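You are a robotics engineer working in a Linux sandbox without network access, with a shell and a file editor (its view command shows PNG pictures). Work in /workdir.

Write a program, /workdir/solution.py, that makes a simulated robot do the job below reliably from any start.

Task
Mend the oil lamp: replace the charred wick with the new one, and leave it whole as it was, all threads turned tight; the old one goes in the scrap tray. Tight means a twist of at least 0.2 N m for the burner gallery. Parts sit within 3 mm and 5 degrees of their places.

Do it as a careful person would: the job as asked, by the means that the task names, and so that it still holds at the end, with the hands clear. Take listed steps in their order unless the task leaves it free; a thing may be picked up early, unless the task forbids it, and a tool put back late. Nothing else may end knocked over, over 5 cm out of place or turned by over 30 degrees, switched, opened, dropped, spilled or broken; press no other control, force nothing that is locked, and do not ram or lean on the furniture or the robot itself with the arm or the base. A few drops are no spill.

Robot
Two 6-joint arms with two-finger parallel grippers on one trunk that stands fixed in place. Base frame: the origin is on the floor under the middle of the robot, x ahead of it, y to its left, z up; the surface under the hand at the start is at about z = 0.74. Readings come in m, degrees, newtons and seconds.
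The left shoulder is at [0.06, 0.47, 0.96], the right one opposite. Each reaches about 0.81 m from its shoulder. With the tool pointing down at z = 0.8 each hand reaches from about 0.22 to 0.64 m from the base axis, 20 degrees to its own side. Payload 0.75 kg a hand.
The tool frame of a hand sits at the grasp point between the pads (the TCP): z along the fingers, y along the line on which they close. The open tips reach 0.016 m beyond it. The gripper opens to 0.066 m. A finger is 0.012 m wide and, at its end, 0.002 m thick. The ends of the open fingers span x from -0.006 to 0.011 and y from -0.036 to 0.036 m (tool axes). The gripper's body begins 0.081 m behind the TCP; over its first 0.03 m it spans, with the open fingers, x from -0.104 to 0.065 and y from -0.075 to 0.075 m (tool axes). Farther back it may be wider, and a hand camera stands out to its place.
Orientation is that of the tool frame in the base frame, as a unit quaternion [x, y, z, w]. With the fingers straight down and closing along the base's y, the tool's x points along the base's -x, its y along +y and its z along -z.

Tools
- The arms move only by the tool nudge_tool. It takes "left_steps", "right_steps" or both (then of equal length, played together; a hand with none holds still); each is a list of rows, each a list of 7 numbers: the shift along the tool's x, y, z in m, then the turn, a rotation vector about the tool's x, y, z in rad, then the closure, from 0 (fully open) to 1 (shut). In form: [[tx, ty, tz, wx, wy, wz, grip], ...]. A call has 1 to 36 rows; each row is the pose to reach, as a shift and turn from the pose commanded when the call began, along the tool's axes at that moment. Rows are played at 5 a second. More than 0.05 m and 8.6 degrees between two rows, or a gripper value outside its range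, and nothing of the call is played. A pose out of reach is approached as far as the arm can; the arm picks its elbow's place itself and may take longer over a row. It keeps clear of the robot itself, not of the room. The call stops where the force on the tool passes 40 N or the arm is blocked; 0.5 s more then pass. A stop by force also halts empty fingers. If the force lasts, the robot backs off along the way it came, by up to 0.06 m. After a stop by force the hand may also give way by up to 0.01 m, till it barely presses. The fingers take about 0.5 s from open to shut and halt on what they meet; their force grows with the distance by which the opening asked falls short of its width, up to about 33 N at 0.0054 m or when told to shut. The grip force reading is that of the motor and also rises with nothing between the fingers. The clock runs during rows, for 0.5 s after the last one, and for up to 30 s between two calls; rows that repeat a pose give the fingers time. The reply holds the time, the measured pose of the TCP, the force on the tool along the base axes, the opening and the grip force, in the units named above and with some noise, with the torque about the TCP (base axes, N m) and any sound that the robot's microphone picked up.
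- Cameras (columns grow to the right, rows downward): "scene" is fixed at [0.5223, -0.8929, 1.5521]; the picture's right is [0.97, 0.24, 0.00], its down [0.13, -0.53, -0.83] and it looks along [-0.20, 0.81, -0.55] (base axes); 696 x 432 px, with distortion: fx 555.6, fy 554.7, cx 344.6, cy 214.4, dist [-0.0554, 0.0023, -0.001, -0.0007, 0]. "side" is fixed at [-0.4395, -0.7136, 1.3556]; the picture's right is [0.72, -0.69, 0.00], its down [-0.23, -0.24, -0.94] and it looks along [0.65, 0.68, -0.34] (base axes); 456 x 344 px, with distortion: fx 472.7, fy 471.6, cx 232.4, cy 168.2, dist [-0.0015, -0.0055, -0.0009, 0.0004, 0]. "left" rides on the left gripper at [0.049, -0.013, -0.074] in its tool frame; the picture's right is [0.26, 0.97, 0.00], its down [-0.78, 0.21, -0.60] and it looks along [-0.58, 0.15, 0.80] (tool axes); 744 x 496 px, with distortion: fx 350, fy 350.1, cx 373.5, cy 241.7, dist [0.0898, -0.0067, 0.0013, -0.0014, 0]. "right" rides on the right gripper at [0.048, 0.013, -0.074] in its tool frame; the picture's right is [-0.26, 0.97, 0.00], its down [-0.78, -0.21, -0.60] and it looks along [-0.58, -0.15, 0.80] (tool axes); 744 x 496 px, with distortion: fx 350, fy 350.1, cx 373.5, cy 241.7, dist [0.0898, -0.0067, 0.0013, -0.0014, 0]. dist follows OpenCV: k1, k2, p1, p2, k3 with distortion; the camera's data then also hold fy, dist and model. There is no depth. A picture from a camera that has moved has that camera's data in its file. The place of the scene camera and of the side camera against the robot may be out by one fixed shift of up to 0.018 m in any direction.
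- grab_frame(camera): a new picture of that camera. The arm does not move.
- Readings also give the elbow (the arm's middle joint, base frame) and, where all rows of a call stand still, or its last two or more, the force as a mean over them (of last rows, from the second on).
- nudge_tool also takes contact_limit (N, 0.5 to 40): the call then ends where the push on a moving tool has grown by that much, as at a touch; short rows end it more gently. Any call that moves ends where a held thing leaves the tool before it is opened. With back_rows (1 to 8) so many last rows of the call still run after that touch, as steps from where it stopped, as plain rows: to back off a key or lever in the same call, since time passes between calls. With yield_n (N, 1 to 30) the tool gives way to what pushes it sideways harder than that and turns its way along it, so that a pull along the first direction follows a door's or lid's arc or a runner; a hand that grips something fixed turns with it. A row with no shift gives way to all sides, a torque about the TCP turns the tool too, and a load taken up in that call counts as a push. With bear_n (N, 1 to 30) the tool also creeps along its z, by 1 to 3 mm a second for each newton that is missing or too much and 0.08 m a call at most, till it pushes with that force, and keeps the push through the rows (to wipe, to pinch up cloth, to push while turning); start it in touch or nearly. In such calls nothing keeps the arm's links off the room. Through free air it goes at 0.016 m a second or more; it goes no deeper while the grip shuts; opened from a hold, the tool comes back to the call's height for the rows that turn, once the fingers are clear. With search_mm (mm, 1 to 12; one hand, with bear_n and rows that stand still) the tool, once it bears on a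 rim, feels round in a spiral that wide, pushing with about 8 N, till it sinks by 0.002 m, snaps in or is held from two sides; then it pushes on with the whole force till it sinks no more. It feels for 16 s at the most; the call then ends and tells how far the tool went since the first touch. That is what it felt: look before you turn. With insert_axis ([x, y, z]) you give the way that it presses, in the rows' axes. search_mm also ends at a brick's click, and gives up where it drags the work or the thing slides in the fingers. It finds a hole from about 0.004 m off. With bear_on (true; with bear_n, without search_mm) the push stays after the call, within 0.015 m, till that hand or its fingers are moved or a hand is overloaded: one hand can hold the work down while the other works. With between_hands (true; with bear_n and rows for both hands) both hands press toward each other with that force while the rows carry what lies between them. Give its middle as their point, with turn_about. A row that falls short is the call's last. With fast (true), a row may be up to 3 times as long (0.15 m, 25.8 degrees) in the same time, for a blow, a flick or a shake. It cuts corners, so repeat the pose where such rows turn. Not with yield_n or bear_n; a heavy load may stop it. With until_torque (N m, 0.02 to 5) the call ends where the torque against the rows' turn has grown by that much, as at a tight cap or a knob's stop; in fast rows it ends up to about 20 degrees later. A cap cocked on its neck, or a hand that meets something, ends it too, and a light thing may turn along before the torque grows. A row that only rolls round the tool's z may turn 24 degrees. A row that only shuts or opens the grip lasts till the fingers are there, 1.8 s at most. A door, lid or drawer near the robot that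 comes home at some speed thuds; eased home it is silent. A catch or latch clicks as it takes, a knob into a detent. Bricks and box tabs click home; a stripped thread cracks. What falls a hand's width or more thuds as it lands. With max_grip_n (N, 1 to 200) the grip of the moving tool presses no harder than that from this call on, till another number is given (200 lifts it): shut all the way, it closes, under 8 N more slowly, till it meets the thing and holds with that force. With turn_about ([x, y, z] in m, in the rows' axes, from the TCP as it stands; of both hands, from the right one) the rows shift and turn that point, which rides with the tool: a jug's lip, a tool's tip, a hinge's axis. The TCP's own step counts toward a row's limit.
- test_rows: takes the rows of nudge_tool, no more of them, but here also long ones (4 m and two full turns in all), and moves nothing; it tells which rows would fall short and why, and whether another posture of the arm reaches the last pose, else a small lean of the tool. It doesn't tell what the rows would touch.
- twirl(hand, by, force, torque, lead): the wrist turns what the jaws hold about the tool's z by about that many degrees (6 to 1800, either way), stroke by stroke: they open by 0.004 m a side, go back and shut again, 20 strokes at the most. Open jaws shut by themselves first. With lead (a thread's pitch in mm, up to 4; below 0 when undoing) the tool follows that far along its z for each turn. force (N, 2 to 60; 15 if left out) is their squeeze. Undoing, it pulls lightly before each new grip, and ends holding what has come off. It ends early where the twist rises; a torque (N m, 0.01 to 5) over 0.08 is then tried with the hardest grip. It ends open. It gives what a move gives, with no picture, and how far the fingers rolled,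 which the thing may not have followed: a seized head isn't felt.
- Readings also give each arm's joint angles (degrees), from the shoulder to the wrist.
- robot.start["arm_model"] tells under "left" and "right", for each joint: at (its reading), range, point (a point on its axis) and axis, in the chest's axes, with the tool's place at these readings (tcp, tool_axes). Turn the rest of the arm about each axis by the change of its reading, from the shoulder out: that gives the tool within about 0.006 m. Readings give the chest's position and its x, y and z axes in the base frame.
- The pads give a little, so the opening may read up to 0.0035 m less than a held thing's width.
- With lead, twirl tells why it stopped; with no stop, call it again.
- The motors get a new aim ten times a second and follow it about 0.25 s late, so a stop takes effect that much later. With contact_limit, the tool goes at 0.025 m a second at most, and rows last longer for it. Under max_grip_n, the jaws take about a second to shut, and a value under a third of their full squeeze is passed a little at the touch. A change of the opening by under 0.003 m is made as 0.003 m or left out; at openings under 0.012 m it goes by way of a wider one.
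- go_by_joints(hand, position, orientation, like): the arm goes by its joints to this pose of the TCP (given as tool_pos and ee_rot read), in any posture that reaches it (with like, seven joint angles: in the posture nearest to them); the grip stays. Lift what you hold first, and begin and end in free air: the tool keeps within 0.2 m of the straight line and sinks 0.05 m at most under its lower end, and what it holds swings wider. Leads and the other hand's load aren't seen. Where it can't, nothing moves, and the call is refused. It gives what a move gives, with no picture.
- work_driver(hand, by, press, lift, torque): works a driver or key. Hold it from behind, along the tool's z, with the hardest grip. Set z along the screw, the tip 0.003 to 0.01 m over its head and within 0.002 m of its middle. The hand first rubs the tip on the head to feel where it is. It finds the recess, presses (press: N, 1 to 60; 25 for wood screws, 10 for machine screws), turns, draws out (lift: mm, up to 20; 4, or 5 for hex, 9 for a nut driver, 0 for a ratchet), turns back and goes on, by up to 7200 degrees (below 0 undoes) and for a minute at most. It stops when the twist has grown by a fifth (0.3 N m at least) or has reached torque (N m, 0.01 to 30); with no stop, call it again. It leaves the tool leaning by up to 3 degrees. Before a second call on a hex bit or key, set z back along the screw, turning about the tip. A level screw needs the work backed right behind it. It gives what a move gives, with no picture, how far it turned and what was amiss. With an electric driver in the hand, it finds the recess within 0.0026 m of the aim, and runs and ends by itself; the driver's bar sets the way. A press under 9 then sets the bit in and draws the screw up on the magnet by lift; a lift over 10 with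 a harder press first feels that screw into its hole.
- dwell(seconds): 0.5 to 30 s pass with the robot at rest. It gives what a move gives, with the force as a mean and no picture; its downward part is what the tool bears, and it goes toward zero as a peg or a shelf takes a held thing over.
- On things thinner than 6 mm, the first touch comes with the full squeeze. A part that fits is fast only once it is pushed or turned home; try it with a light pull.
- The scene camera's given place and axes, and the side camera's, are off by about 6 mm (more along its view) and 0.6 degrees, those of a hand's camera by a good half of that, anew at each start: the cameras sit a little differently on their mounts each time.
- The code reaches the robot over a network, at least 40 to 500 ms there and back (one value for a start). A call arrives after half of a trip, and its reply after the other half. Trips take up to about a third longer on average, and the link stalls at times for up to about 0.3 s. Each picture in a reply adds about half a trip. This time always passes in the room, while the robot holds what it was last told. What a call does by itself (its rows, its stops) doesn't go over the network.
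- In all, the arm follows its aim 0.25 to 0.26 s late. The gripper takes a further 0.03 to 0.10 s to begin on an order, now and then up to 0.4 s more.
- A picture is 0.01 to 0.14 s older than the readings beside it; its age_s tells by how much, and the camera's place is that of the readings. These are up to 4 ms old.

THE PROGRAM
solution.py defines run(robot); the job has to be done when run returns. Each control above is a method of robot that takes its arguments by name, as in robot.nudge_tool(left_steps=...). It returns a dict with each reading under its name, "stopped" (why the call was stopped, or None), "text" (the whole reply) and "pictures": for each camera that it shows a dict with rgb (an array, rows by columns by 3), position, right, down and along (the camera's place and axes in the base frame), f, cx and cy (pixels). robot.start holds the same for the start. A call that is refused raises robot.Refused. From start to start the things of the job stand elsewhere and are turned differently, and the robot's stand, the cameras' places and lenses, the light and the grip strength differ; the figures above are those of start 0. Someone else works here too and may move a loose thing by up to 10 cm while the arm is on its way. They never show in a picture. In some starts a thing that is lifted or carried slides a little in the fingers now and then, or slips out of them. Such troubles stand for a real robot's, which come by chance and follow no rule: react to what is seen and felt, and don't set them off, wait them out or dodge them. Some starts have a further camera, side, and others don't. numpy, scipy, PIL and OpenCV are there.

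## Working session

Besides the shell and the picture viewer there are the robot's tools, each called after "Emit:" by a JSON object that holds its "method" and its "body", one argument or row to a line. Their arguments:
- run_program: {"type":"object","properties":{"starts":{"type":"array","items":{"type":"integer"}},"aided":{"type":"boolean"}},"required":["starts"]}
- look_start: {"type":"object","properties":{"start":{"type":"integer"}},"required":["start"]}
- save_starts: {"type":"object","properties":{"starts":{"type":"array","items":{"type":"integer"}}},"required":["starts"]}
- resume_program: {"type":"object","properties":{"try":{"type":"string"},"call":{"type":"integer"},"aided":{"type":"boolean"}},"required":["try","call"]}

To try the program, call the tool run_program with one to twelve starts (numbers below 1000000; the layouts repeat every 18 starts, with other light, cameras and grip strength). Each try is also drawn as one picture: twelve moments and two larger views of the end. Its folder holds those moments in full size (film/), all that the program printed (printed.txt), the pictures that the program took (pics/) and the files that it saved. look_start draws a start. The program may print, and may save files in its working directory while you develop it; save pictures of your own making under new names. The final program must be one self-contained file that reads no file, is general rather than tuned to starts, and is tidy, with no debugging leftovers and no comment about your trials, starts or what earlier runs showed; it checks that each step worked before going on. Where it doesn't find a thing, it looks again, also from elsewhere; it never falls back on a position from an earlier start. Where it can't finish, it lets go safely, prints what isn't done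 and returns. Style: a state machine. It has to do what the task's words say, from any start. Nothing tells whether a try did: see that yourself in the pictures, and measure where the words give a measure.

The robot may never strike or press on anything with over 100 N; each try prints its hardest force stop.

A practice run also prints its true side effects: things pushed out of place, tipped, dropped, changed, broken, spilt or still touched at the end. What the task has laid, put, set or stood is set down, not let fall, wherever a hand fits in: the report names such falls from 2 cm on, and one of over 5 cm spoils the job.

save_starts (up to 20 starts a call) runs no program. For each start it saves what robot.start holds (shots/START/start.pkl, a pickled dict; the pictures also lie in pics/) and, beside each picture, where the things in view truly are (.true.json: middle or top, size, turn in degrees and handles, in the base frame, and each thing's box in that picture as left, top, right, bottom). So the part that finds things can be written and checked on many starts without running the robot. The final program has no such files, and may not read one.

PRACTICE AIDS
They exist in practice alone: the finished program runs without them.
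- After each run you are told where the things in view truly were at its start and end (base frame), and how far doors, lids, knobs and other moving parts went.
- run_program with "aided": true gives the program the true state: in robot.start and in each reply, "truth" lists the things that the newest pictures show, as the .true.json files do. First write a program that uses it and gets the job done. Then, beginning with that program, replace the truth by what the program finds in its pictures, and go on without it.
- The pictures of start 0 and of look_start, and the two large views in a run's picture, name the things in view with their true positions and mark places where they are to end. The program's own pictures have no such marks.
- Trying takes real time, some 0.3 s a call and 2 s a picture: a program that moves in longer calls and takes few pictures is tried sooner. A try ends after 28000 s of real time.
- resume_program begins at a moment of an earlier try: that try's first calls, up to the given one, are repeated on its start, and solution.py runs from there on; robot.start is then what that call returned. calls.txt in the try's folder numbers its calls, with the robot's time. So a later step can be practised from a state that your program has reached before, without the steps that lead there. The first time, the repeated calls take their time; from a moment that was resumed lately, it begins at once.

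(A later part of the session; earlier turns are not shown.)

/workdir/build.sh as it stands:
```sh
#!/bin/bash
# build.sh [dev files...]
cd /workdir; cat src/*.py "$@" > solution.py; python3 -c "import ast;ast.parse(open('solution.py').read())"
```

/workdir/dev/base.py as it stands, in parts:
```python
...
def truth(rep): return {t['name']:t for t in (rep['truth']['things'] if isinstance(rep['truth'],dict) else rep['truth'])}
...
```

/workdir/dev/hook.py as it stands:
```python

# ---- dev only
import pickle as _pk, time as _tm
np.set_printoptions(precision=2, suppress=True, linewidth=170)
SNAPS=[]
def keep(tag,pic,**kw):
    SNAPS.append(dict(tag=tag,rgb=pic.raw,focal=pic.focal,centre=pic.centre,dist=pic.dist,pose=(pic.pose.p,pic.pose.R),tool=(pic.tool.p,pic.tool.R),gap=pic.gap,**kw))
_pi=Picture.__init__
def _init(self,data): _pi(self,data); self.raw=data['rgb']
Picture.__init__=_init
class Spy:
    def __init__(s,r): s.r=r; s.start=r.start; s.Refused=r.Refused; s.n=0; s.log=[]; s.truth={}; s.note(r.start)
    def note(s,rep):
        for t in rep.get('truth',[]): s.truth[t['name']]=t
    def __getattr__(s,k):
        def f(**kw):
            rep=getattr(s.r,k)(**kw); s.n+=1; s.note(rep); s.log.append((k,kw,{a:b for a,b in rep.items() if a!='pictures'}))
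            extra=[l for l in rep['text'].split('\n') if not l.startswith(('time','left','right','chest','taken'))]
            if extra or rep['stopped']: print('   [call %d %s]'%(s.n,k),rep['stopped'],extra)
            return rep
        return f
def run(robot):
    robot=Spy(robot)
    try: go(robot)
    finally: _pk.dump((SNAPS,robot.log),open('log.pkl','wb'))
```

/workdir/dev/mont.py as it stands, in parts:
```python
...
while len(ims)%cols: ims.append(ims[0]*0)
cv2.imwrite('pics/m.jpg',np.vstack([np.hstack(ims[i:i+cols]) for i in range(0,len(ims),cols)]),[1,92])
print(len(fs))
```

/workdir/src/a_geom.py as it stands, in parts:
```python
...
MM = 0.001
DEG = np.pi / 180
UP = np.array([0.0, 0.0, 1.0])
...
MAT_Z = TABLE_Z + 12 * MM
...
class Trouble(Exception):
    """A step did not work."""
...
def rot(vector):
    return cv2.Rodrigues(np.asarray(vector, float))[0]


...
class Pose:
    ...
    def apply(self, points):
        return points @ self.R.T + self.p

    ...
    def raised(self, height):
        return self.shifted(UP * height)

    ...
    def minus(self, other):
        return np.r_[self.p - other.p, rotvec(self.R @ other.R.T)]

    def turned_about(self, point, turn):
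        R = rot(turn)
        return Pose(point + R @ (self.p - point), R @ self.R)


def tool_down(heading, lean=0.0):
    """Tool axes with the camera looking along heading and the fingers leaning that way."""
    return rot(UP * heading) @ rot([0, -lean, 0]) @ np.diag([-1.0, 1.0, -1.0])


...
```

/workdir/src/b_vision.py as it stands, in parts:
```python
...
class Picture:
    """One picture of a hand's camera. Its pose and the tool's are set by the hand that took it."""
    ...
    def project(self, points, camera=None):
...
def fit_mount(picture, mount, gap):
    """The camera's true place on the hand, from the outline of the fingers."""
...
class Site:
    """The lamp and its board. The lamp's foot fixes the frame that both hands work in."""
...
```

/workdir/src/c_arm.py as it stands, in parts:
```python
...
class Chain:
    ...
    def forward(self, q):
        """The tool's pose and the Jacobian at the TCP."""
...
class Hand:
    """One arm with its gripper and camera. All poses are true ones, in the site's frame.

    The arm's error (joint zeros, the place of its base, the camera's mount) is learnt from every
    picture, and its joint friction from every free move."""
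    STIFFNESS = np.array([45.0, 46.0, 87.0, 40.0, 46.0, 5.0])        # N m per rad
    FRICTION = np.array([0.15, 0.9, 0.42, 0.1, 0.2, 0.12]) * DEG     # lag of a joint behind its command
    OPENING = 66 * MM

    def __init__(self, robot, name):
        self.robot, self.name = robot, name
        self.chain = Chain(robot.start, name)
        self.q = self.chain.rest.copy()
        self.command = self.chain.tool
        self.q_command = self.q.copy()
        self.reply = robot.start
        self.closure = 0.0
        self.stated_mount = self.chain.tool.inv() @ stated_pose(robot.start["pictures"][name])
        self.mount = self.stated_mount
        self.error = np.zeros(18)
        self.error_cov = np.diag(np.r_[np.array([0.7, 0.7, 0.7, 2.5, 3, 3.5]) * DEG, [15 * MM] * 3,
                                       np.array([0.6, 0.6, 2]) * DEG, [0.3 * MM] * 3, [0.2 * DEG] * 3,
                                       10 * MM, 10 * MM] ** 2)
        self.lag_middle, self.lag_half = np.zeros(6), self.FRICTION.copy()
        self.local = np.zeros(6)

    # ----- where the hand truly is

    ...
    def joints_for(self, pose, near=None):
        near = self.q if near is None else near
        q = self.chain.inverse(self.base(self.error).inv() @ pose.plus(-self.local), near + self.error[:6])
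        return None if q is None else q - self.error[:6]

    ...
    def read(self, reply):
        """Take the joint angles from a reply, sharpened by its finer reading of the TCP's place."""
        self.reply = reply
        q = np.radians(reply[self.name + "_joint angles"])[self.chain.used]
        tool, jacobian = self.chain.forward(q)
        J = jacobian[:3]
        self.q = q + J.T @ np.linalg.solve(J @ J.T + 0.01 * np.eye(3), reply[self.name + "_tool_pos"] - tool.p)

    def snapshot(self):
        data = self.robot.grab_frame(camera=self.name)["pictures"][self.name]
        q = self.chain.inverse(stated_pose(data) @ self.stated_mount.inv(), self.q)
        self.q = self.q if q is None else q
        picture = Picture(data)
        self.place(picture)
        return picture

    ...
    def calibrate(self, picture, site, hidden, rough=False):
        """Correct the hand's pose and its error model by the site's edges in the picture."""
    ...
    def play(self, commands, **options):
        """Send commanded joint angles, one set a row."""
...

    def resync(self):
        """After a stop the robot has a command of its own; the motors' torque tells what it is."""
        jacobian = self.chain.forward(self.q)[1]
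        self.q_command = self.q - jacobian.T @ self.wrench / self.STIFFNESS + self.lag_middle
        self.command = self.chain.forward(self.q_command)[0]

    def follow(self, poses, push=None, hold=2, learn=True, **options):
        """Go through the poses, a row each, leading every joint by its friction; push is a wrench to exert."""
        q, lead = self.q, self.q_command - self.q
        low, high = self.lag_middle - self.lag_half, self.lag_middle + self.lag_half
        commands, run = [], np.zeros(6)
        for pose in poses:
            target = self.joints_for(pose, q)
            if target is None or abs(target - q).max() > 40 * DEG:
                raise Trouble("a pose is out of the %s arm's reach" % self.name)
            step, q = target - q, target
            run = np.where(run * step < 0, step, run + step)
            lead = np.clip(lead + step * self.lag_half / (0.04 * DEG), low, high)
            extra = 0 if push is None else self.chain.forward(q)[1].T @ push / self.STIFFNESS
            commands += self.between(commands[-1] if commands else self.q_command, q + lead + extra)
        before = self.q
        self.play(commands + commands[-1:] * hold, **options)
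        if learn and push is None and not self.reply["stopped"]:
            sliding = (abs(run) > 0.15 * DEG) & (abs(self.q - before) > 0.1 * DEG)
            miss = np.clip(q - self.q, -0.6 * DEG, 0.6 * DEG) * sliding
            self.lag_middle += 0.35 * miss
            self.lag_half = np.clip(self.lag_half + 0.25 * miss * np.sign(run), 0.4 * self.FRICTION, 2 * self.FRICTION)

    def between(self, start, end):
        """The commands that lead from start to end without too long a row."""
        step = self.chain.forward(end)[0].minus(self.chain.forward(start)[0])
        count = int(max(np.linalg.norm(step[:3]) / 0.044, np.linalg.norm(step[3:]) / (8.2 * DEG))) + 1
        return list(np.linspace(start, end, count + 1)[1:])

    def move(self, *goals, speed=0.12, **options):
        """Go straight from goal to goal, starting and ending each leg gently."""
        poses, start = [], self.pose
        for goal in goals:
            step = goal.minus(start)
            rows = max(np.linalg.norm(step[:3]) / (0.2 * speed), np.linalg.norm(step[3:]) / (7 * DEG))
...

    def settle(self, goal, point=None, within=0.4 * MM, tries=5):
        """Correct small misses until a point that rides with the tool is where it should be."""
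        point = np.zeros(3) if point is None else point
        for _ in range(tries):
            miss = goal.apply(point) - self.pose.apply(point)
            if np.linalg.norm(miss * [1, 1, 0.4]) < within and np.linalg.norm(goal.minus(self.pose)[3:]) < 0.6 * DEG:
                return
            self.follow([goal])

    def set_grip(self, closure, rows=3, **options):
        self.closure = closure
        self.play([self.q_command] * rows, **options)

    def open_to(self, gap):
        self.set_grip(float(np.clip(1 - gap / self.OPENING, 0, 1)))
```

```bash
cd /workdir
python3 - <<'E'
s=open('src/c_arm.py').read()
a=s.index("    def resync(self):"); b=s.index("    def between(self")
s=s[:a]+'''    def resync(self):
        """After a stop the robot holds a command of its own; the motors' torque tells what it is."""
        torque = -self.chain.forward(self.q)[1].T @ self.wrench
        middle, half = self.friction(self.q)
        self.q_command = self.q + middle + half * np.clip(torque / self.SHOWN_FRICTION, -1, 1) + torque / self.STIFFNESS
        self.command = self.chain.forward(self.q_command)[0]

    def friction(self, q):
        """The middle and the half width of the band by which each joint lags behind its command."""
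        reach = np.linalg.norm((self.chain.forward(q)[0].p - self.chain.shoulder)[:2]) - self.first_reach
        shoulder = np.eye(6)[1] * DEG
        return self.lag_middle - 4.75 * reach * shoulder, self.lag_half + 1.75 * reach * shoulder

    def follow(self, poses, push=None, hold=3, learn=True, **options):
        """Go through the poses, a row each, leading every joint by its friction; push is a wrench to exert."""
        q, commands, run = self.q, [], np.zeros(6)
        middle, half = self.friction(q)
        side = np.clip((self.q_command - q - middle) / half, -1, 1)
        for pose in poses:
            target = self.joints_for(pose, q)
            if target is None or abs(target - q).max() > 40 * DEG:
                raise Trouble("a pose is out of the %s arm's reach" % self.name)
            step, q = target - q, target
            run = np.where(run * step < 0, step, run + step)
            side = np.clip(side + step / (0.04 * DEG), -1, 1)
            middle, half = self.friction(q)
            lead = middle + half * side
            if push is not None:
                torque = self.chain.forward(q)[1].T @ push
                lead = middle + half * np.clip(side + 4 * torque / self.SHOWN_FRICTION, -1, 1) + torque / self.STIFFNESS
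            commands += self.between(commands[-1] if commands else self.q_command, q + lead)
        before = self.q
        self.play(commands + commands[-1:] * hold, **options)
        if learn and push is None and not self.reply["stopped"]:
            miss = np.clip(q - self.q, -0.8 * DEG, 0.8 * DEG) * (abs(run) > 0.1 * DEG)
            self.lag_middle += 0.45 * miss
            self.lag_half = np.clip(self.lag_half + 0.2 * miss * np.sign(run), 0.6 * self.FRICTION, 1.6 * self.FRICTION)

'''+s[b:]
s=s.replace('''    STIFFNESS = np.array([45.0, 46.0, 87.0, 40.0, 46.0, 5.0])        # N m per rad
    FRICTION = np.array([0.15, 0.9, 0.42, 0.1, 0.2, 0.12]) * DEG     # lag of a joint behind its command
''','''    STIFFNESS = np.array([45.0, 265.0, 227.0, 78.0, 37.0, 16.0])     # N m per rad
    FRICTION = np.array([0.15, 0.9, 0.4, 0.12, 0.2, 0.12]) * DEG     # lag of a joint behind its command
    SHOWN_FRICTION = np.array([0.2, 0.8, 0.8, 0.1, 0.1, 0.04])       # N m
''')
s=s.replace('''        self.local = np.zeros(6)

    # ----- where''','''        self.first_reach = np.linalg.norm((self.command.p - self.chain.shoulder)[:2])
        self.local = np.zeros(6)

    # ----- where''')
s=s.replace("within=0.4 * MM, tries=5","within=0.6 * MM, tries=5").replace("[1, 1, 0.4]","[1, 1, 0.3]")
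open('src/c_arm.py','w').write(s)
E
cat > dev/e5.py <<'E'
def go(robot):
    L=np.array(robot.truth['oil lamp']['centre']); site=Site(L[:2],0.0); L=site.lamp.p
    h=Hand(robot,'left'); none=lambda p,e:np.zeros(len(p),bool)
    def look(tag,rough=False):
        pic=h.snapshot(); ok=h.calibrate(pic,site,none,rough); keep(tag,pic,lamp=L,truth=dict(robot.truth),n=robot.n)
        if not ok: print(robot.n,tag,'fit failed',h.fit_log)
        return pic
    def err(tag,g):
        e=g.minus(h.pose); print(robot.n,tag,'err',e[:3]*1e3,e[3:]/DEG,'W',h.wrench,'gap %.1f'%(h.gap*1e3))
    def tr(*ns): print('      ',[(n[-7:],robot.truth[n]['centre'],robot.truth[n]['yaw'],robot.truth[n]['tilt']) for n in ns])
    h.move(Pose([0.30,0.30,1.07],tool_down(-60*DEG)))
    pic=h.snapshot(); h.mount,q=fit_mount(pic,h.stated_mount,h.gap)
    look('s0',True)
    az=np.arctan2(*(L-h.chain.shoulder)[1::-1]); f=rot(UP*az)[:,0]
    for d,z,da,lean in ((0.15,0.22,-25,0),(0.16,0.12,15,10),(0.12,0.24,25,0),(0.10,0.30,0,0)):
        g=Pose(L-d*rot(UP*(az+da*DEG*.5))[:,0]+UP*z,tool_down(az+da*DEG,lean*DEG)); h.move(g); look('s',True)
    R=tool_down(az)
    def at(p,z): return Pose(p+UP*z,R)
    def views(tag,p,z):
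        h.move(Pose(h.pose.p*[1,1,0]+UP*(MAT_Z+0.19),R))
        g=Pose(p-0.075*f+UP*(z+0.035),tool_down(az,20*DEG)); h.move(Pose(g.p*[1,1,0]+UP*(MAT_Z+0.19),R),g); look(tag+' side')
        g=Pose(p+0.01*f+UP*(z+0.03),R); h.move(Pose(h.pose.p+UP*0.01,R),g); look(tag+' top')
    def take(tag,name,z,top):
        g=at(L,top+0.022); h.move(at(L,max(0.19,top+0.035)),g); look(tag+' above'); h.settle(g)
        g=at(L,z); h.move(g,speed=0.04); err(tag+' down',g); look(tag+' at')
        h.set_grip(1.0,5); err(tag+' grip',g); look(tag+' grip')
    def lift(tag,name,z,z2):
        for zz in (z+0.005,z+0.015,z2):
            g=at(L,zz); h.move(g,speed=0.04,learn=False); err(tag+' lift',g); look(tag+' lift'); tr(name,'oil lamp')
    def park(tag,name,P,z,z2):
        h.move(at(P,z2),at(P,z+0.012)); h.settle(at(P,z+0.012),within=1.5*MM)
        g=at(P,z-0.001); h.move(g,speed=0.02,learn=False); err(tag+' set',g); look(tag+' set')
        h.open_to(min(0.066,h.gap+0.014)); h.move(at(P,z+0.05),speed=0.05); h.open_to(0.066); look(tag+' left'); tr(name)
    take('chimney','lamp chimney',0.222,0.244); g=at(L,0.28); h.move(g,speed=0.05); park('chimney','lamp chimney',L+[0.07,0.27,0],0.118,0.28)
    views('lamp1',L,0.146)
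    R0=R; R=tool_down(az-140*DEG)
    take('gallery','burner gallery',0.106,0.146); g=at(L,0.106); total=0
    for stroke in range(4):
        h.follow([h.pose],push=np.array([0,0,-7.0,0,0,0])); err('press',g)
        for a in ((3,3,4,20,90,160) if stroke==0 else (140,140)):
            n=int(a/8)+1; h.play([h.q_command+np.eye(6)[5]*a*DEG*(k+1)/n for k in range(n)]); total+=a
            print(robot.n,'turned',total,'z %.1f'%((h.pose.p[2]-MAT_Z)*1e3),'xy',(h.pose.p-L)[:2]*1e3,'W',h.wrench,'gap %.1f'%(h.gap*1e3))
            if a>=20: look('turn'); tr('burner gallery','oil lamp')
        here=h.pose; h.follow([here]); h.move(here.raised(0.004),speed=0.02,learn=False); print('   rise',(h.pose.p-here.p)*1e3,h.wrench); look('tug'); tr('burner gallery','oil lamp')
        if robot.truth['burner gallery']['centre'][2]-robot.truth['oil lamp']['centre'][2]>0.0465: break
        h.move(here,speed=0.02,learn=False); h.open_to(0.066); g=at(L,here.p[2]-MAT_Z); h.move(g.turned_about(L,UP*140*DEG),g); h.settle(g); h.set_grip(1.0,5)
    R=h.pose.R; lift('gallery','burner gallery',h.pose.p[2]-MAT_Z,0.18); R=R0
    park('gallery','burner gallery',L+[-0.03,0.13,0],0.019,0.18)
    views('lamp2',L,0.146)
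    take('spreader','flame spreader',0.151,0.146); lift('spreader','flame spreader',0.151,0.19); park('spreader','flame spreader',L+[0.06,0.13,0],0.037,0.19)
    views('lamp3',L,0.132)
    take('tube','wick tube',0.121,0.132); lift('tube','wick tube',0.121,0.18); park('tube','wick tube',L+[-0.04,0.21,0],0.026,0.18)
    views('lamp4',L,0.132)
    take('wick','charred wick',0.125,0.132); lift('wick','charred wick',0.125,0.18); park('wick','charred wick',L+[-0.05,0.28,0],0.033,0.18)
    views('lamp5',L,0.128)
E
./build.sh dev/hook.py dev/e5.py
```

```text
(no output)
```

```bash
cd /workdir && python3 - <<'E'
s=open('dev/e5.py').read()
s=s.replace('''    def park(tag,name,P,z,z2):
        h.move(at(P,z2),at(P,z+0.012)); h.settle(at(P,z+0.012),within=1.5*MM)''','''    def park(tag,name,P,z,z2,head=0):
        def at(p,z): return Pose(p+UP*z,tool_down(head*DEG))
        h.move(at(P,z2),at(P,z+0.012)); h.settle(at(P,z+0.012),within=1.5*MM)''')
s=s.replace("L+[0.07,0.27,0]","L+[0.05,0.28,0]").replace("L+[-0.03,0.13,0]","L+[-0.06,0.135,0]").replace("L+[0.06,0.13,0]","L+[0.055,0.135,0]").replace("L+[-0.04,0.21,0]","L+[0.005,0.135,0]").replace("L+[-0.05,0.28,0],0.033,0.18","L+[-0.07,0.21,0],0.033,0.18,-20")
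s=s.replace("h.move(Pose(h.pose.p*[1,1,0]+UP*(MAT_Z+0.19),R))","h.move(Pose(h.pose.p*[1,1,0]+UP*max(h.pose.p[2],MAT_Z+0.19),h.pose.R))")
s=s.replace("h.open_to(0.066); look(tag+' left'); tr(name)","h.open_to(0.066); look(tag+' left'); tr(name); h.move(at(P,max(0.19,z+0.05)))")
open('dev/e5.py','w').write(s)
E
./build.sh dev/hook.py dev/e5.py
```

```text
(no output)
```

Emit:
{"method": "run_program", "body": {
  "starts": [0],
  "aided": true
}}

```text
start 0: the program ran to its end; ended at 319 s after 183 calls; force stops 0; side effects: none; picture: runs/011_start0/film.png
truly, at the start (base frame, m): new wick middle [0.366, 0.013, 0.772], turned 107.0 degrees; wick tube middle [0.36, 0.125, 0.862], turned -90.0 degrees; flame spreader middle [0.36, 0.125, 0.882], turned -90.0 degrees; lamp chimney middle [0.36, 0.125, 0.926], turned -90.0 degrees; burner gallery middle [0.36, 0.125, 0.856], turned -90.0 degrees; charred wick middle [0.36, 0.125, 0.864], turned -90.0 degrees; lamp scrap top [0.39, -0.125, 0.756], turned -90.0 degrees; oil lamp middle [0.36, 0.125, 0.816], turned -90.0 degrees; scrap tray middle [0.39, -0.125, 0.761], turned -90.0 degrees; leaflet middle [0.589, 0.157, 0.873], turned -89.0 degrees; parts board middle [0.32, 0.125, 0.746], turned -90.0 degrees
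truly, at the end (base frame, m): new wick middle [0.366, 0.013, 0.772], turned 107.0 degrees; wick tube middle [0.366, 0.262, 0.767], turned -39.0 degrees; flame spreader middle [0.418, 0.263, 0.768], turned -42.0 degrees; lamp chimney middle [0.41, 0.404, 0.822], turned -41.0 degrees; burner gallery middle [0.298, 0.261, 0.768], turned -67.0 degrees; charred wick middle [0.29, 0.338, 0.772], turned -61.0 degrees; lamp scrap top [0.39, -0.125, 0.756], turned -90.0 degrees; oil lamp middle [0.363, 0.128, 0.816], turned -91.0 degrees; parts board middle [0.32, 0.125, 0.746], turned -90.0 degrees; leaflet middle [0.589, 0.157, 0.873], turned -89.0 degrees; scrap tray middle [0.39, -0.125, 0.761], turned -90.0 degrees
, 0.128, 0.816], -91.0, 0)]
118 spreader lift err [-0.02  0.2   0.31] [ 0.02 -0.22 -0.15] W [ 0.2  -0.2  -2.9  -0.07 -0.05 -0.04] gap 30.3
       [('preader', [0.362, 0.127, 0.919], -91.0, 1), ('il lamp', [0.363, 0.128, 0.816], -91.0, 0)]
121 spreader set err [-1.34  0.45 -2.24] [ 0.36  0.13 -0.1 ] W [ 1.    1.   12.1   0.12  0.19  0.02] gap 30.3
122 spreader set fit failed (0, 9, 16, np.float64(1.5), array([-0.4 , -0.  , -0.32]), array([-0.  ,  0.05, -0.01]))
       [('preader', [0.418, 0.263, 0.768], -42.0, 0)]
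135 tube down err [-0.71  0.64 -0.86] [-0.04 -0.01  0.04] W [ 1.   -1.1   2.4   0.08  0.04  0.01] gap 66.0
137 tube grip err [-0.78  0.48 -0.32] [ 0.03 -0.05  0.25] W [-0.9   1.    3.6  -0.11 -0.12  0.02] gap 33.4
139 tube lift err [ 0.35 -0.68  1.37] [-0.25 -0.21  0.01] W [-0.8   0.2  -2.7  -0.13 -0.07  0.01] gap 33.4
       [('ck tube', [0.362, 0.129, 0.866], -88.0, 0), ('il lamp', [0.363, 0.128, 0.816], -91.0, 0)]
141 tube lift err [ 0.11 -0.82  1.57] [-0.12 -0.08  0.17] W [-0.5  -0.1  -2.2  -0.03 -0.1   0.  ] gap 33.4
       [('ck tube', [0.362, 0.129, 0.876], -88.0, 0), ('il lamp', [0.363, 0.128, 0.816], -91.0, 0)]
143 tube lift err [-0.42  0.14  0.64] [-0.17 -0.07  0.02] W [ 0.    0.4  -2.8  -0.06 -0.13 -0.01] gap 33.4
       [('ck tube', [0.362, 0.128, 0.92], -88.0, 0), ('il lamp', [0.363, 0.128, 0.816], -91.0, 0)]
147 tube set err [-0.17  1.28 -0.91] [ 0.31  0.14 -0.01] W [ 0.4  -1.5   9.    0.21  0.17  0.  ] gap 33.4
       [('ck tube', [0.366, 0.262, 0.767], -39.0, 0)]
161 wick down err [ 0.2   0.47 -0.18] [0.17 0.03 0.22] W [ 0.3  -0.9   3.4   0.07  0.05 -0.05] gap 66.0
163 wick grip err [0.68 0.4  1.23] [ 0.08 -0.13  0.01] W [-2.    0.9   4.3  -0.09 -0.14 -0.03] gap 27.4
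165 wick lift err [-0.04  0.59 -0.56] [-0.2  -0.22  0.06] W [ 0.   -0.1  -2.9  -0.08 -0.05  0.01] gap 27.4
       [('ed wick', [0.363, 0.127, 0.871], -90.0, 0), ('il lamp', [0.363, 0.128, 0.816], -91.0, 0)]
167 wick lift err [-0.17  0.19  0.48] [-0.17 -0.15  0.04] W [-0.9  -0.3  -3.1  -0.09 -0.09  0.01] gap 27.4
       [('ed wick', [0.362, 0.128, 0.88], -90.0, 0), ('il lamp', [0.363, 0.128, 0.816], -91.0, 0)]
169 wick lift err [-0.1   0.26 -0.65] [-0.06 -0.08  0.11] W [-0.1  -0.4  -3.4  -0.06 -0.08 -0.01] gap 27.4
       [('ed wick', [0.363, 0.127, 0.921], -90.0, 0), ('il lamp', [0.363, 0.128, 0.816], -91.0, 0)]
172 wick set err [ 1.08 -0.41  0.05] [-0.14 -0.07  0.02] W [ 0.2  -0.4   2.3   0.05  0.04 -0.03] gap 27.4
       [('ed wick', [0.29, 0.338, 0.772], -61.0, 0)]
```

```bash
cd /workdir && cut -c1-170 runs/011_start0/printed.txt | head -62
```

```text
15 chimney down err [-0.8  -0.03 -0.63] [0.13 0.27 0.04] W [ 0.8  -0.5   1.9   0.09  0.05  0.  ] gap 66.0
17 chimney grip err [-0.9  -0.35  0.72] [ 0.01  0.12 -0.11] W [ 0.3  -0.5   7.5   0.18 -0.12  0.02] gap 37.8
23 chimney set err [-0.53  0.58  0.24] [ 0.25 -0.32 -0.01] W [ 1.4  -1.1   9.8   0.05  0.16  0.02] gap 37.8
       [('chimney', [0.411, 0.403, 0.822], -41.0, 0)]
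38 gallery down err [-0.85 -0.14  0.27] [-0.26 -0.1   0.12] W [ 1.3  -0.7   2.2   0.07  0.06  0.01] gap 65.8
40 gallery grip err [-0.28  0.52  1.45] [ 0.04 -0.2   0.17] W [ 1.2  -2.9   3.8  -0.05  0.02 -0.01] gap 54.9
42 press err [-0.46  0.58  1.41] [-0.03 -0.06  0.21] W [ 0.5  -4.1  15.1  -0.08  0.07 -0.01] gap 54.9
43 turned 3 z 104.6 xy [ 0.41 -0.56] W [ 1.8  -2.5  13.5  -0.13  0.16 -0.37] gap 54.9
44 turned 6 z 104.5 xy [ 0.41 -0.56] W [ 1.4  -1.6  16.8   0.01  0.04 -0.41] gap 54.9
45 turned 10 z 104.6 xy [ 0.44 -0.59] W [ 1.3  -3.4  15.8   0.08  0.09 -0.4 ] gap 54.9
46 turned 30 z 104.6 xy [ 0.55 -0.37] W [ 0.2  -1.4  17.4   0.14 -0.09 -0.09] gap 54.9
       [('gallery', [0.36, 0.125, 0.856], -61.0, 0), ('il lamp', [0.36, 0.125, 0.816], -90.0, 0)]
48 turned 120 z 104.4 xy [-0.3  -0.11] W [-1.5   0.4  16.1  -0.06 -0.09 -0.1 ] gap 54.9
       [('gallery', [0.36, 0.125, 0.856], 29.0, 0), ('il lamp', [0.36, 0.125, 0.816], -90.0, 0)]
50 turned 280 z 105.2 xy [-0.46 -0.83] W [ 1.5  -3.7  15.8   0.1   0.01 -0.05] gap 54.9
       [('gallery', [0.36, 0.125, 0.857], -171.0, 0), ('il lamp', [0.36, 0.125, 0.816], -90.0, 0)]
   rise [-0.39  1.73  0.49] [ -1.     0.5  -12.    -0.03  -0.03   0.01]
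       [('gallery', [0.361, 0.128, 0.858], -171.0, 0), ('il lamp', [0.361, 0.128, 0.816], -91.0, 0)]
65 press err [-1.58 -0.29 -0.5 ] [0.14 0.44 0.21] W [ 2.8  -2.6  13.8   0.02 -0.01  0.03] gap 55.5
66 turned 420 z 105.8 xy [2.01 0.  ] W [ 3.2  -2.2  14.8   0.08  0.08 -0.03] gap 55.5
       [('gallery', [0.362, 0.126, 0.858], -32.0, 0), ('il lamp', [0.362, 0.126, 0.816], -91.0, 0)]
68 turned 560 z 105.8 xy [ 1.72 -1.07] W [ 3.7  -3.1  15.1   0.12  0.23 -0.07] gap 55.0
       [('gallery', [0.362, 0.126, 0.859], 105.0, 0), ('il lamp', [0.362, 0.126, 0.816], -90.0, 0)]
   rise [-1.04  1.02  0.25] [  0.6   -1.7  -11.7    0.04   0.09  -0.02]
       [('gallery', [0.362, 0.128, 0.859], 105.0, 0), ('il lamp', [0.362, 0.128, 0.816], -92.0, 0)]
79 press err [-0.5  -1.82  0.68] [-0.09  0.08 -0.07] W [ 1.9  -1.9  16.5   0.11  0.04  0.  ] gap 55.6
80 turned 700 z 105.1 xy [3.57 0.39] W [ 6.9  -7.1   8.4   0.18 -0.16 -0.06] gap 55.6
81 turn fit failed (0, 51, 233, np.float64(0.6), array([0.09, 0.12, 0.07]), array([ 0.04, -0.01, -0.03]))
       [('gallery', [0.363, 0.128, 0.86], -116.0, 0), ('il lamp', [0.363, 0.128, 0.816], -91.0, 0)]
82 turned 840 z 104.9 xy [2.61 3.4 ] W [ 1.1   0.   16.2  -0.06 -0.07 -0.11] gap 55.6
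       [('gallery', [0.363, 0.127, 0.86], 24.0, 0), ('il lamp', [0.363, 0.128, 0.816], -91.0, 0)]
   rise [ 0.84 -0.84  4.49] [ 1.7  -2.7  -2.4   0.05  0.09 -0.01]
       [('gallery', [0.365, 0.127, 0.864], 24.0, 0), ('il lamp', [0.363, 0.128, 0.816], -91.0, 0)]
87 gallery lift err [-0.85 -0.1   1.22] [ 0.    0.02 -0.04] W [ 1.   -0.8  -3.4  -0.08 -0.02 -0.04] gap 55.6
       [('gallery', [0.361, 0.124, 0.868], 24.0, 0), ('il lamp', [0.363, 0.128, 0.816], -91.0, 0)]
89 gallery lift err [ 0.14 -0.94  1.92] [-0.23 -0.18 -0.15] W [-0.7   0.9  -3.6  -0.13 -0.03  0.01] gap 55.6
       [('gallery', [0.36, 0.125, 0.877], 24.0, 0), ('il lamp', [0.363, 0.128, 0.816], -91.0, 0)]
91 gallery lift err [0.93 0.18 2.37] [-0.25 -0.1   0.24] W [-0.5   0.3  -4.   -0.07 -0.06 -0.04] gap 55.6
       [('gallery', [0.36, 0.124, 0.933], 23.0, 0), ('il lamp', [0.363, 0.128, 0.816], -91.0, 0)]
95 gallery set err [-0.05  0.66  0.11] [ 0.1  -0.21  0.15] W [ 0.7  -0.7   0.6   0.08  0.1   0.02] gap 55.6
       [('gallery', [0.298, 0.261, 0.768], -67.0, 0)]
110 spreader down err [-0.78 -0.12 -1.89] [ 0.18 -0.06  0.09] W [ 0.8  -1.4   2.4   0.11  0.02 -0.04] gap 65.7
112 spreader grip err [-0.54 -0.35 -1.47] [ 0.24 -0.15 -0.02] W [ 0.8  -0.9  11.2   0.16 -0.01 -0.01] gap 30.3
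114 spreader lift err [-0.65 -0.14  0.24] [ 0.02 -0.23 -0.04] W [ 0.5   0.2  -3.9  -0.09 -0.05  0.  ] gap 30.3
       [('preader', [0.362, 0.127, 0.886], -91.0, 0), ('il lamp', [0.363, 0.128, 0.816], -91.0, 0)]
116 spreader lift err [-0.44  0.01  0.62] [ 0.05 -0.21 -0.02] W [-0.4   1.2  -2.9  -0.08 -0.06  0.03] gap 30.3
       [('preader', [0.362, 0.127, 0.895], -91.0, 1), ('il lamp', [0.363, 0.128, 0.816], -91.0, 0)]
118 spreader lift err [-0.02  0.2   0.31] [ 0.02 -0.22 -0.15] W [ 0.2  -0.2  -2.9  -0.07 -0.05 -0.04] gap 30.3
       [('preader', [0.362, 0.127, 0.919], -91.0, 1), ('il lamp', [0.363, 0.128, 0.816], -91.0, 0)]
121 spreader set err [-1.34  0.45 -2.24] [ 0.36  0.13 -0.1 ] W [ 1.    1.   12.1   0.12  0.19  0.02] gap 30.3
122 spreader set fit failed (0, 9, 16, np.float64(1.5), array([-0.4 , -0.  , -0.32]), array([-0.  ,  0.05, -0.01]))
       [('preader', [0.418, 0.263, 0.768], -42.0, 0)]
135 tube down err [-0.71  0.64 -0.86] [-0.04 -0.01  0.04] W [ 1.   -1.1   2.4   0.08  0.04  0.01] gap 66.0
137 tube grip err [-0.78  0.48 -0.32] [ 0.03 -0.05  0.25] W [-0.9   1.    3.6  -0.11 -0.12  0.02] gap 33.4
139 tube lift err [ 0.35 -0.68  1.37] [-0.25 -0.21  0.01] W [-0.8   0.2  -2.7  -0.13 -0.07  0.01] gap 33.4
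       [('ck tube', [0.362, 0.129, 0.866], -88.0, 0), ('il lamp', [0.363, 0.128, 0.816], -91.0, 0)]
141 tube lift err [ 0.11 -0.82  1.57] [-0.12 -0.08  0.17] W [-0.5  -0.1  -2.2  -0.03 -0.1   0.  ] gap 33.4
       [('ck tube', [0.362, 0.129, 0.876], -88.0, 0), ('il lamp', [0.363, 0.128, 0.816], -91.0, 0)]
143 tube lift err [-0.42  0.14  0.64] [-0.17 -0.07  0.02] W [ 0.    0.4  -2.8  -0.06 -0.13 -0.01] gap 33.4
       [('ck tube', [0.362, 0.128, 0.92], -88.0, 0), ('il lamp', [0.363, 0.128, 0.816], -91.0, 0)]
147 tube set err [-0.17  1.28 -0.91] [ 0.31  0.14 -0.01] W [ 0.4  -1.5   9.    0.21  0.17  0.  ] gap 33.4
       [('ck tube', [0.366, 0.262, 0.767], -39.0, 0)]
```

View /workdir/runs/011_start0/film.png

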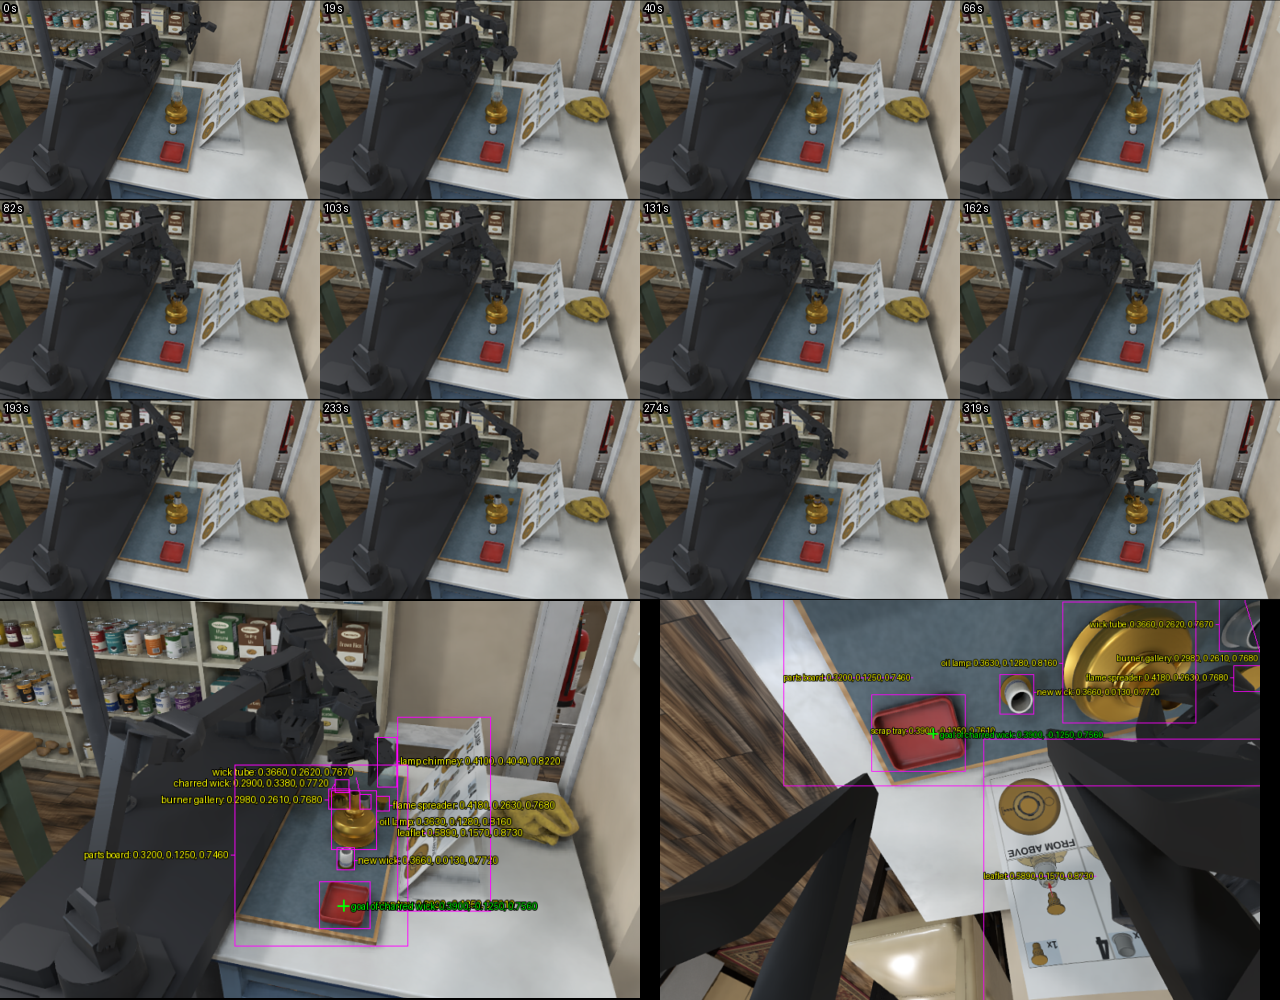

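```bash
cd /workdir
cat > dev/crops.py <<'E'
"""crops.py run half scale cols tag:what ...  (what = part name suffix or lampZ in mm)"""
import pickle,numpy as np,sys,cv2
src=open('/workdir/src/a_geom.py').read()+open('/workdir/src/b_vision.py').read(); exec(src)
def topic(s):
    p=Picture(dict(rgb=s['rgb'],f=s['focal'][0],fy=s['focal'][1],cx=s['centre'][0],cy=s['centre'][1],dist=s['dist'])); p.pose=Pose(*s['pose']); p.tool=Pose(*s['tool']); p.gap=s['gap']; return p
if __name__=='__main__':
    S,log=pickle.load(open('runs/%s/log.pkl'%sys.argv[1],'rb')); half,scale,cols=int(sys.argv[2]),float(sys.argv[3]),int(sys.argv[4]); T=[]
    for a in sys.argv[5:]:
        tag,what=a.split(':'); k=0
        if '#' in tag: tag,k=tag.split('#'); k=int(k)
        s=[s for s in S if s['tag']==tag][k]; p=topic(s)
        if what=='tcp': P=p.tool.apply(np.array([0,0,0.015]))
        elif what.isdigit(): P=s['lamp']+UP*int(what)*MM
        else: P=np.array([v for k,v in s['truth'].items() if what in k][0]['centre'])
        u,v=p.project(P); c=cv2.getRectSubPix(cv2.copyMakeBorder(s['rgb'],400,400,400,400,0),(2*half,2*half),(float(round(u))+399.5,float(round(v))+399.5))[::-1,::-1]
        c=cv2.resize(c,None,fx=scale,fy=scale,interpolation=cv2.INTER_CUBIC); cv2.putText(c,a,(3,14),0,0.5,(255,255,0)); T.append(c)
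    while len(T)%cols: T.append(T[0]*0)
    cv2.imwrite('pics/m.jpg',np.vstack([np.hstack(T[i:i+cols]) for i in range(0,len(T),cols)])[...,::-1],[1,92])
E
python3 dev/crops.py 011_start0 100 1.6 5 "lamp1 side:115" "lamp2 side:115" "lamp3 side:115" "lamp4 side:115" "lamp5 side:115" "lamp1 top:115" "lamp2 top:115" "lamp3 top:115" "lamp4 top:115" "lamp5 top:115"
```

```text
(no output)
```

View /workdir/pics/m.jpg

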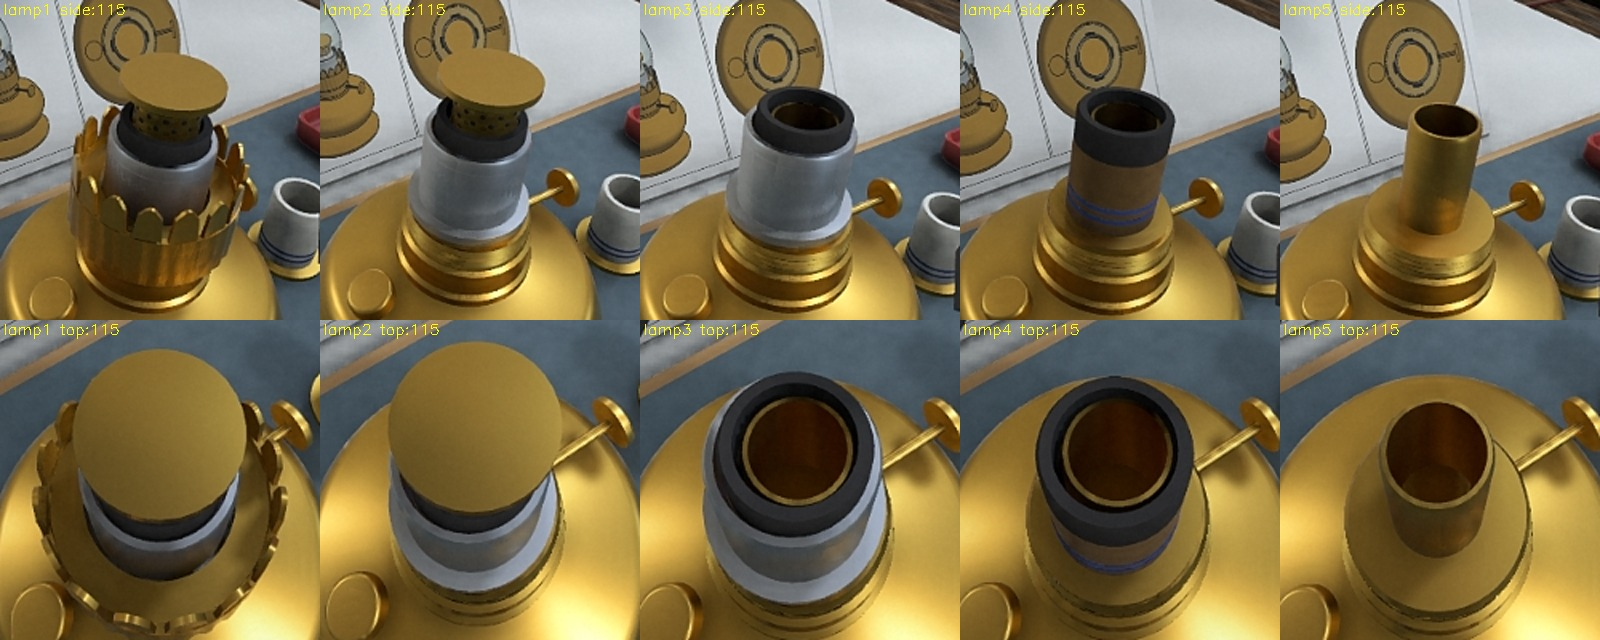

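```bash
cd /workdir && python3 dev/crops.py 011_start0 150 1.066 5 "chimney set:tcp" "gallery lift#2:tcp" "spreader lift#2:tcp" "tube lift#2:tcp" "wick lift#2:tcp" "chimney left:chimney" "gallery left:gallery" "spreader left:spreader" "tube left:tube" "wick left:charred" "chimney above:chimney" "gallery set:tcp" "spreader set:tcp" "tube set:tcp" "wick set:tcp"
```

```text
(no output)
```

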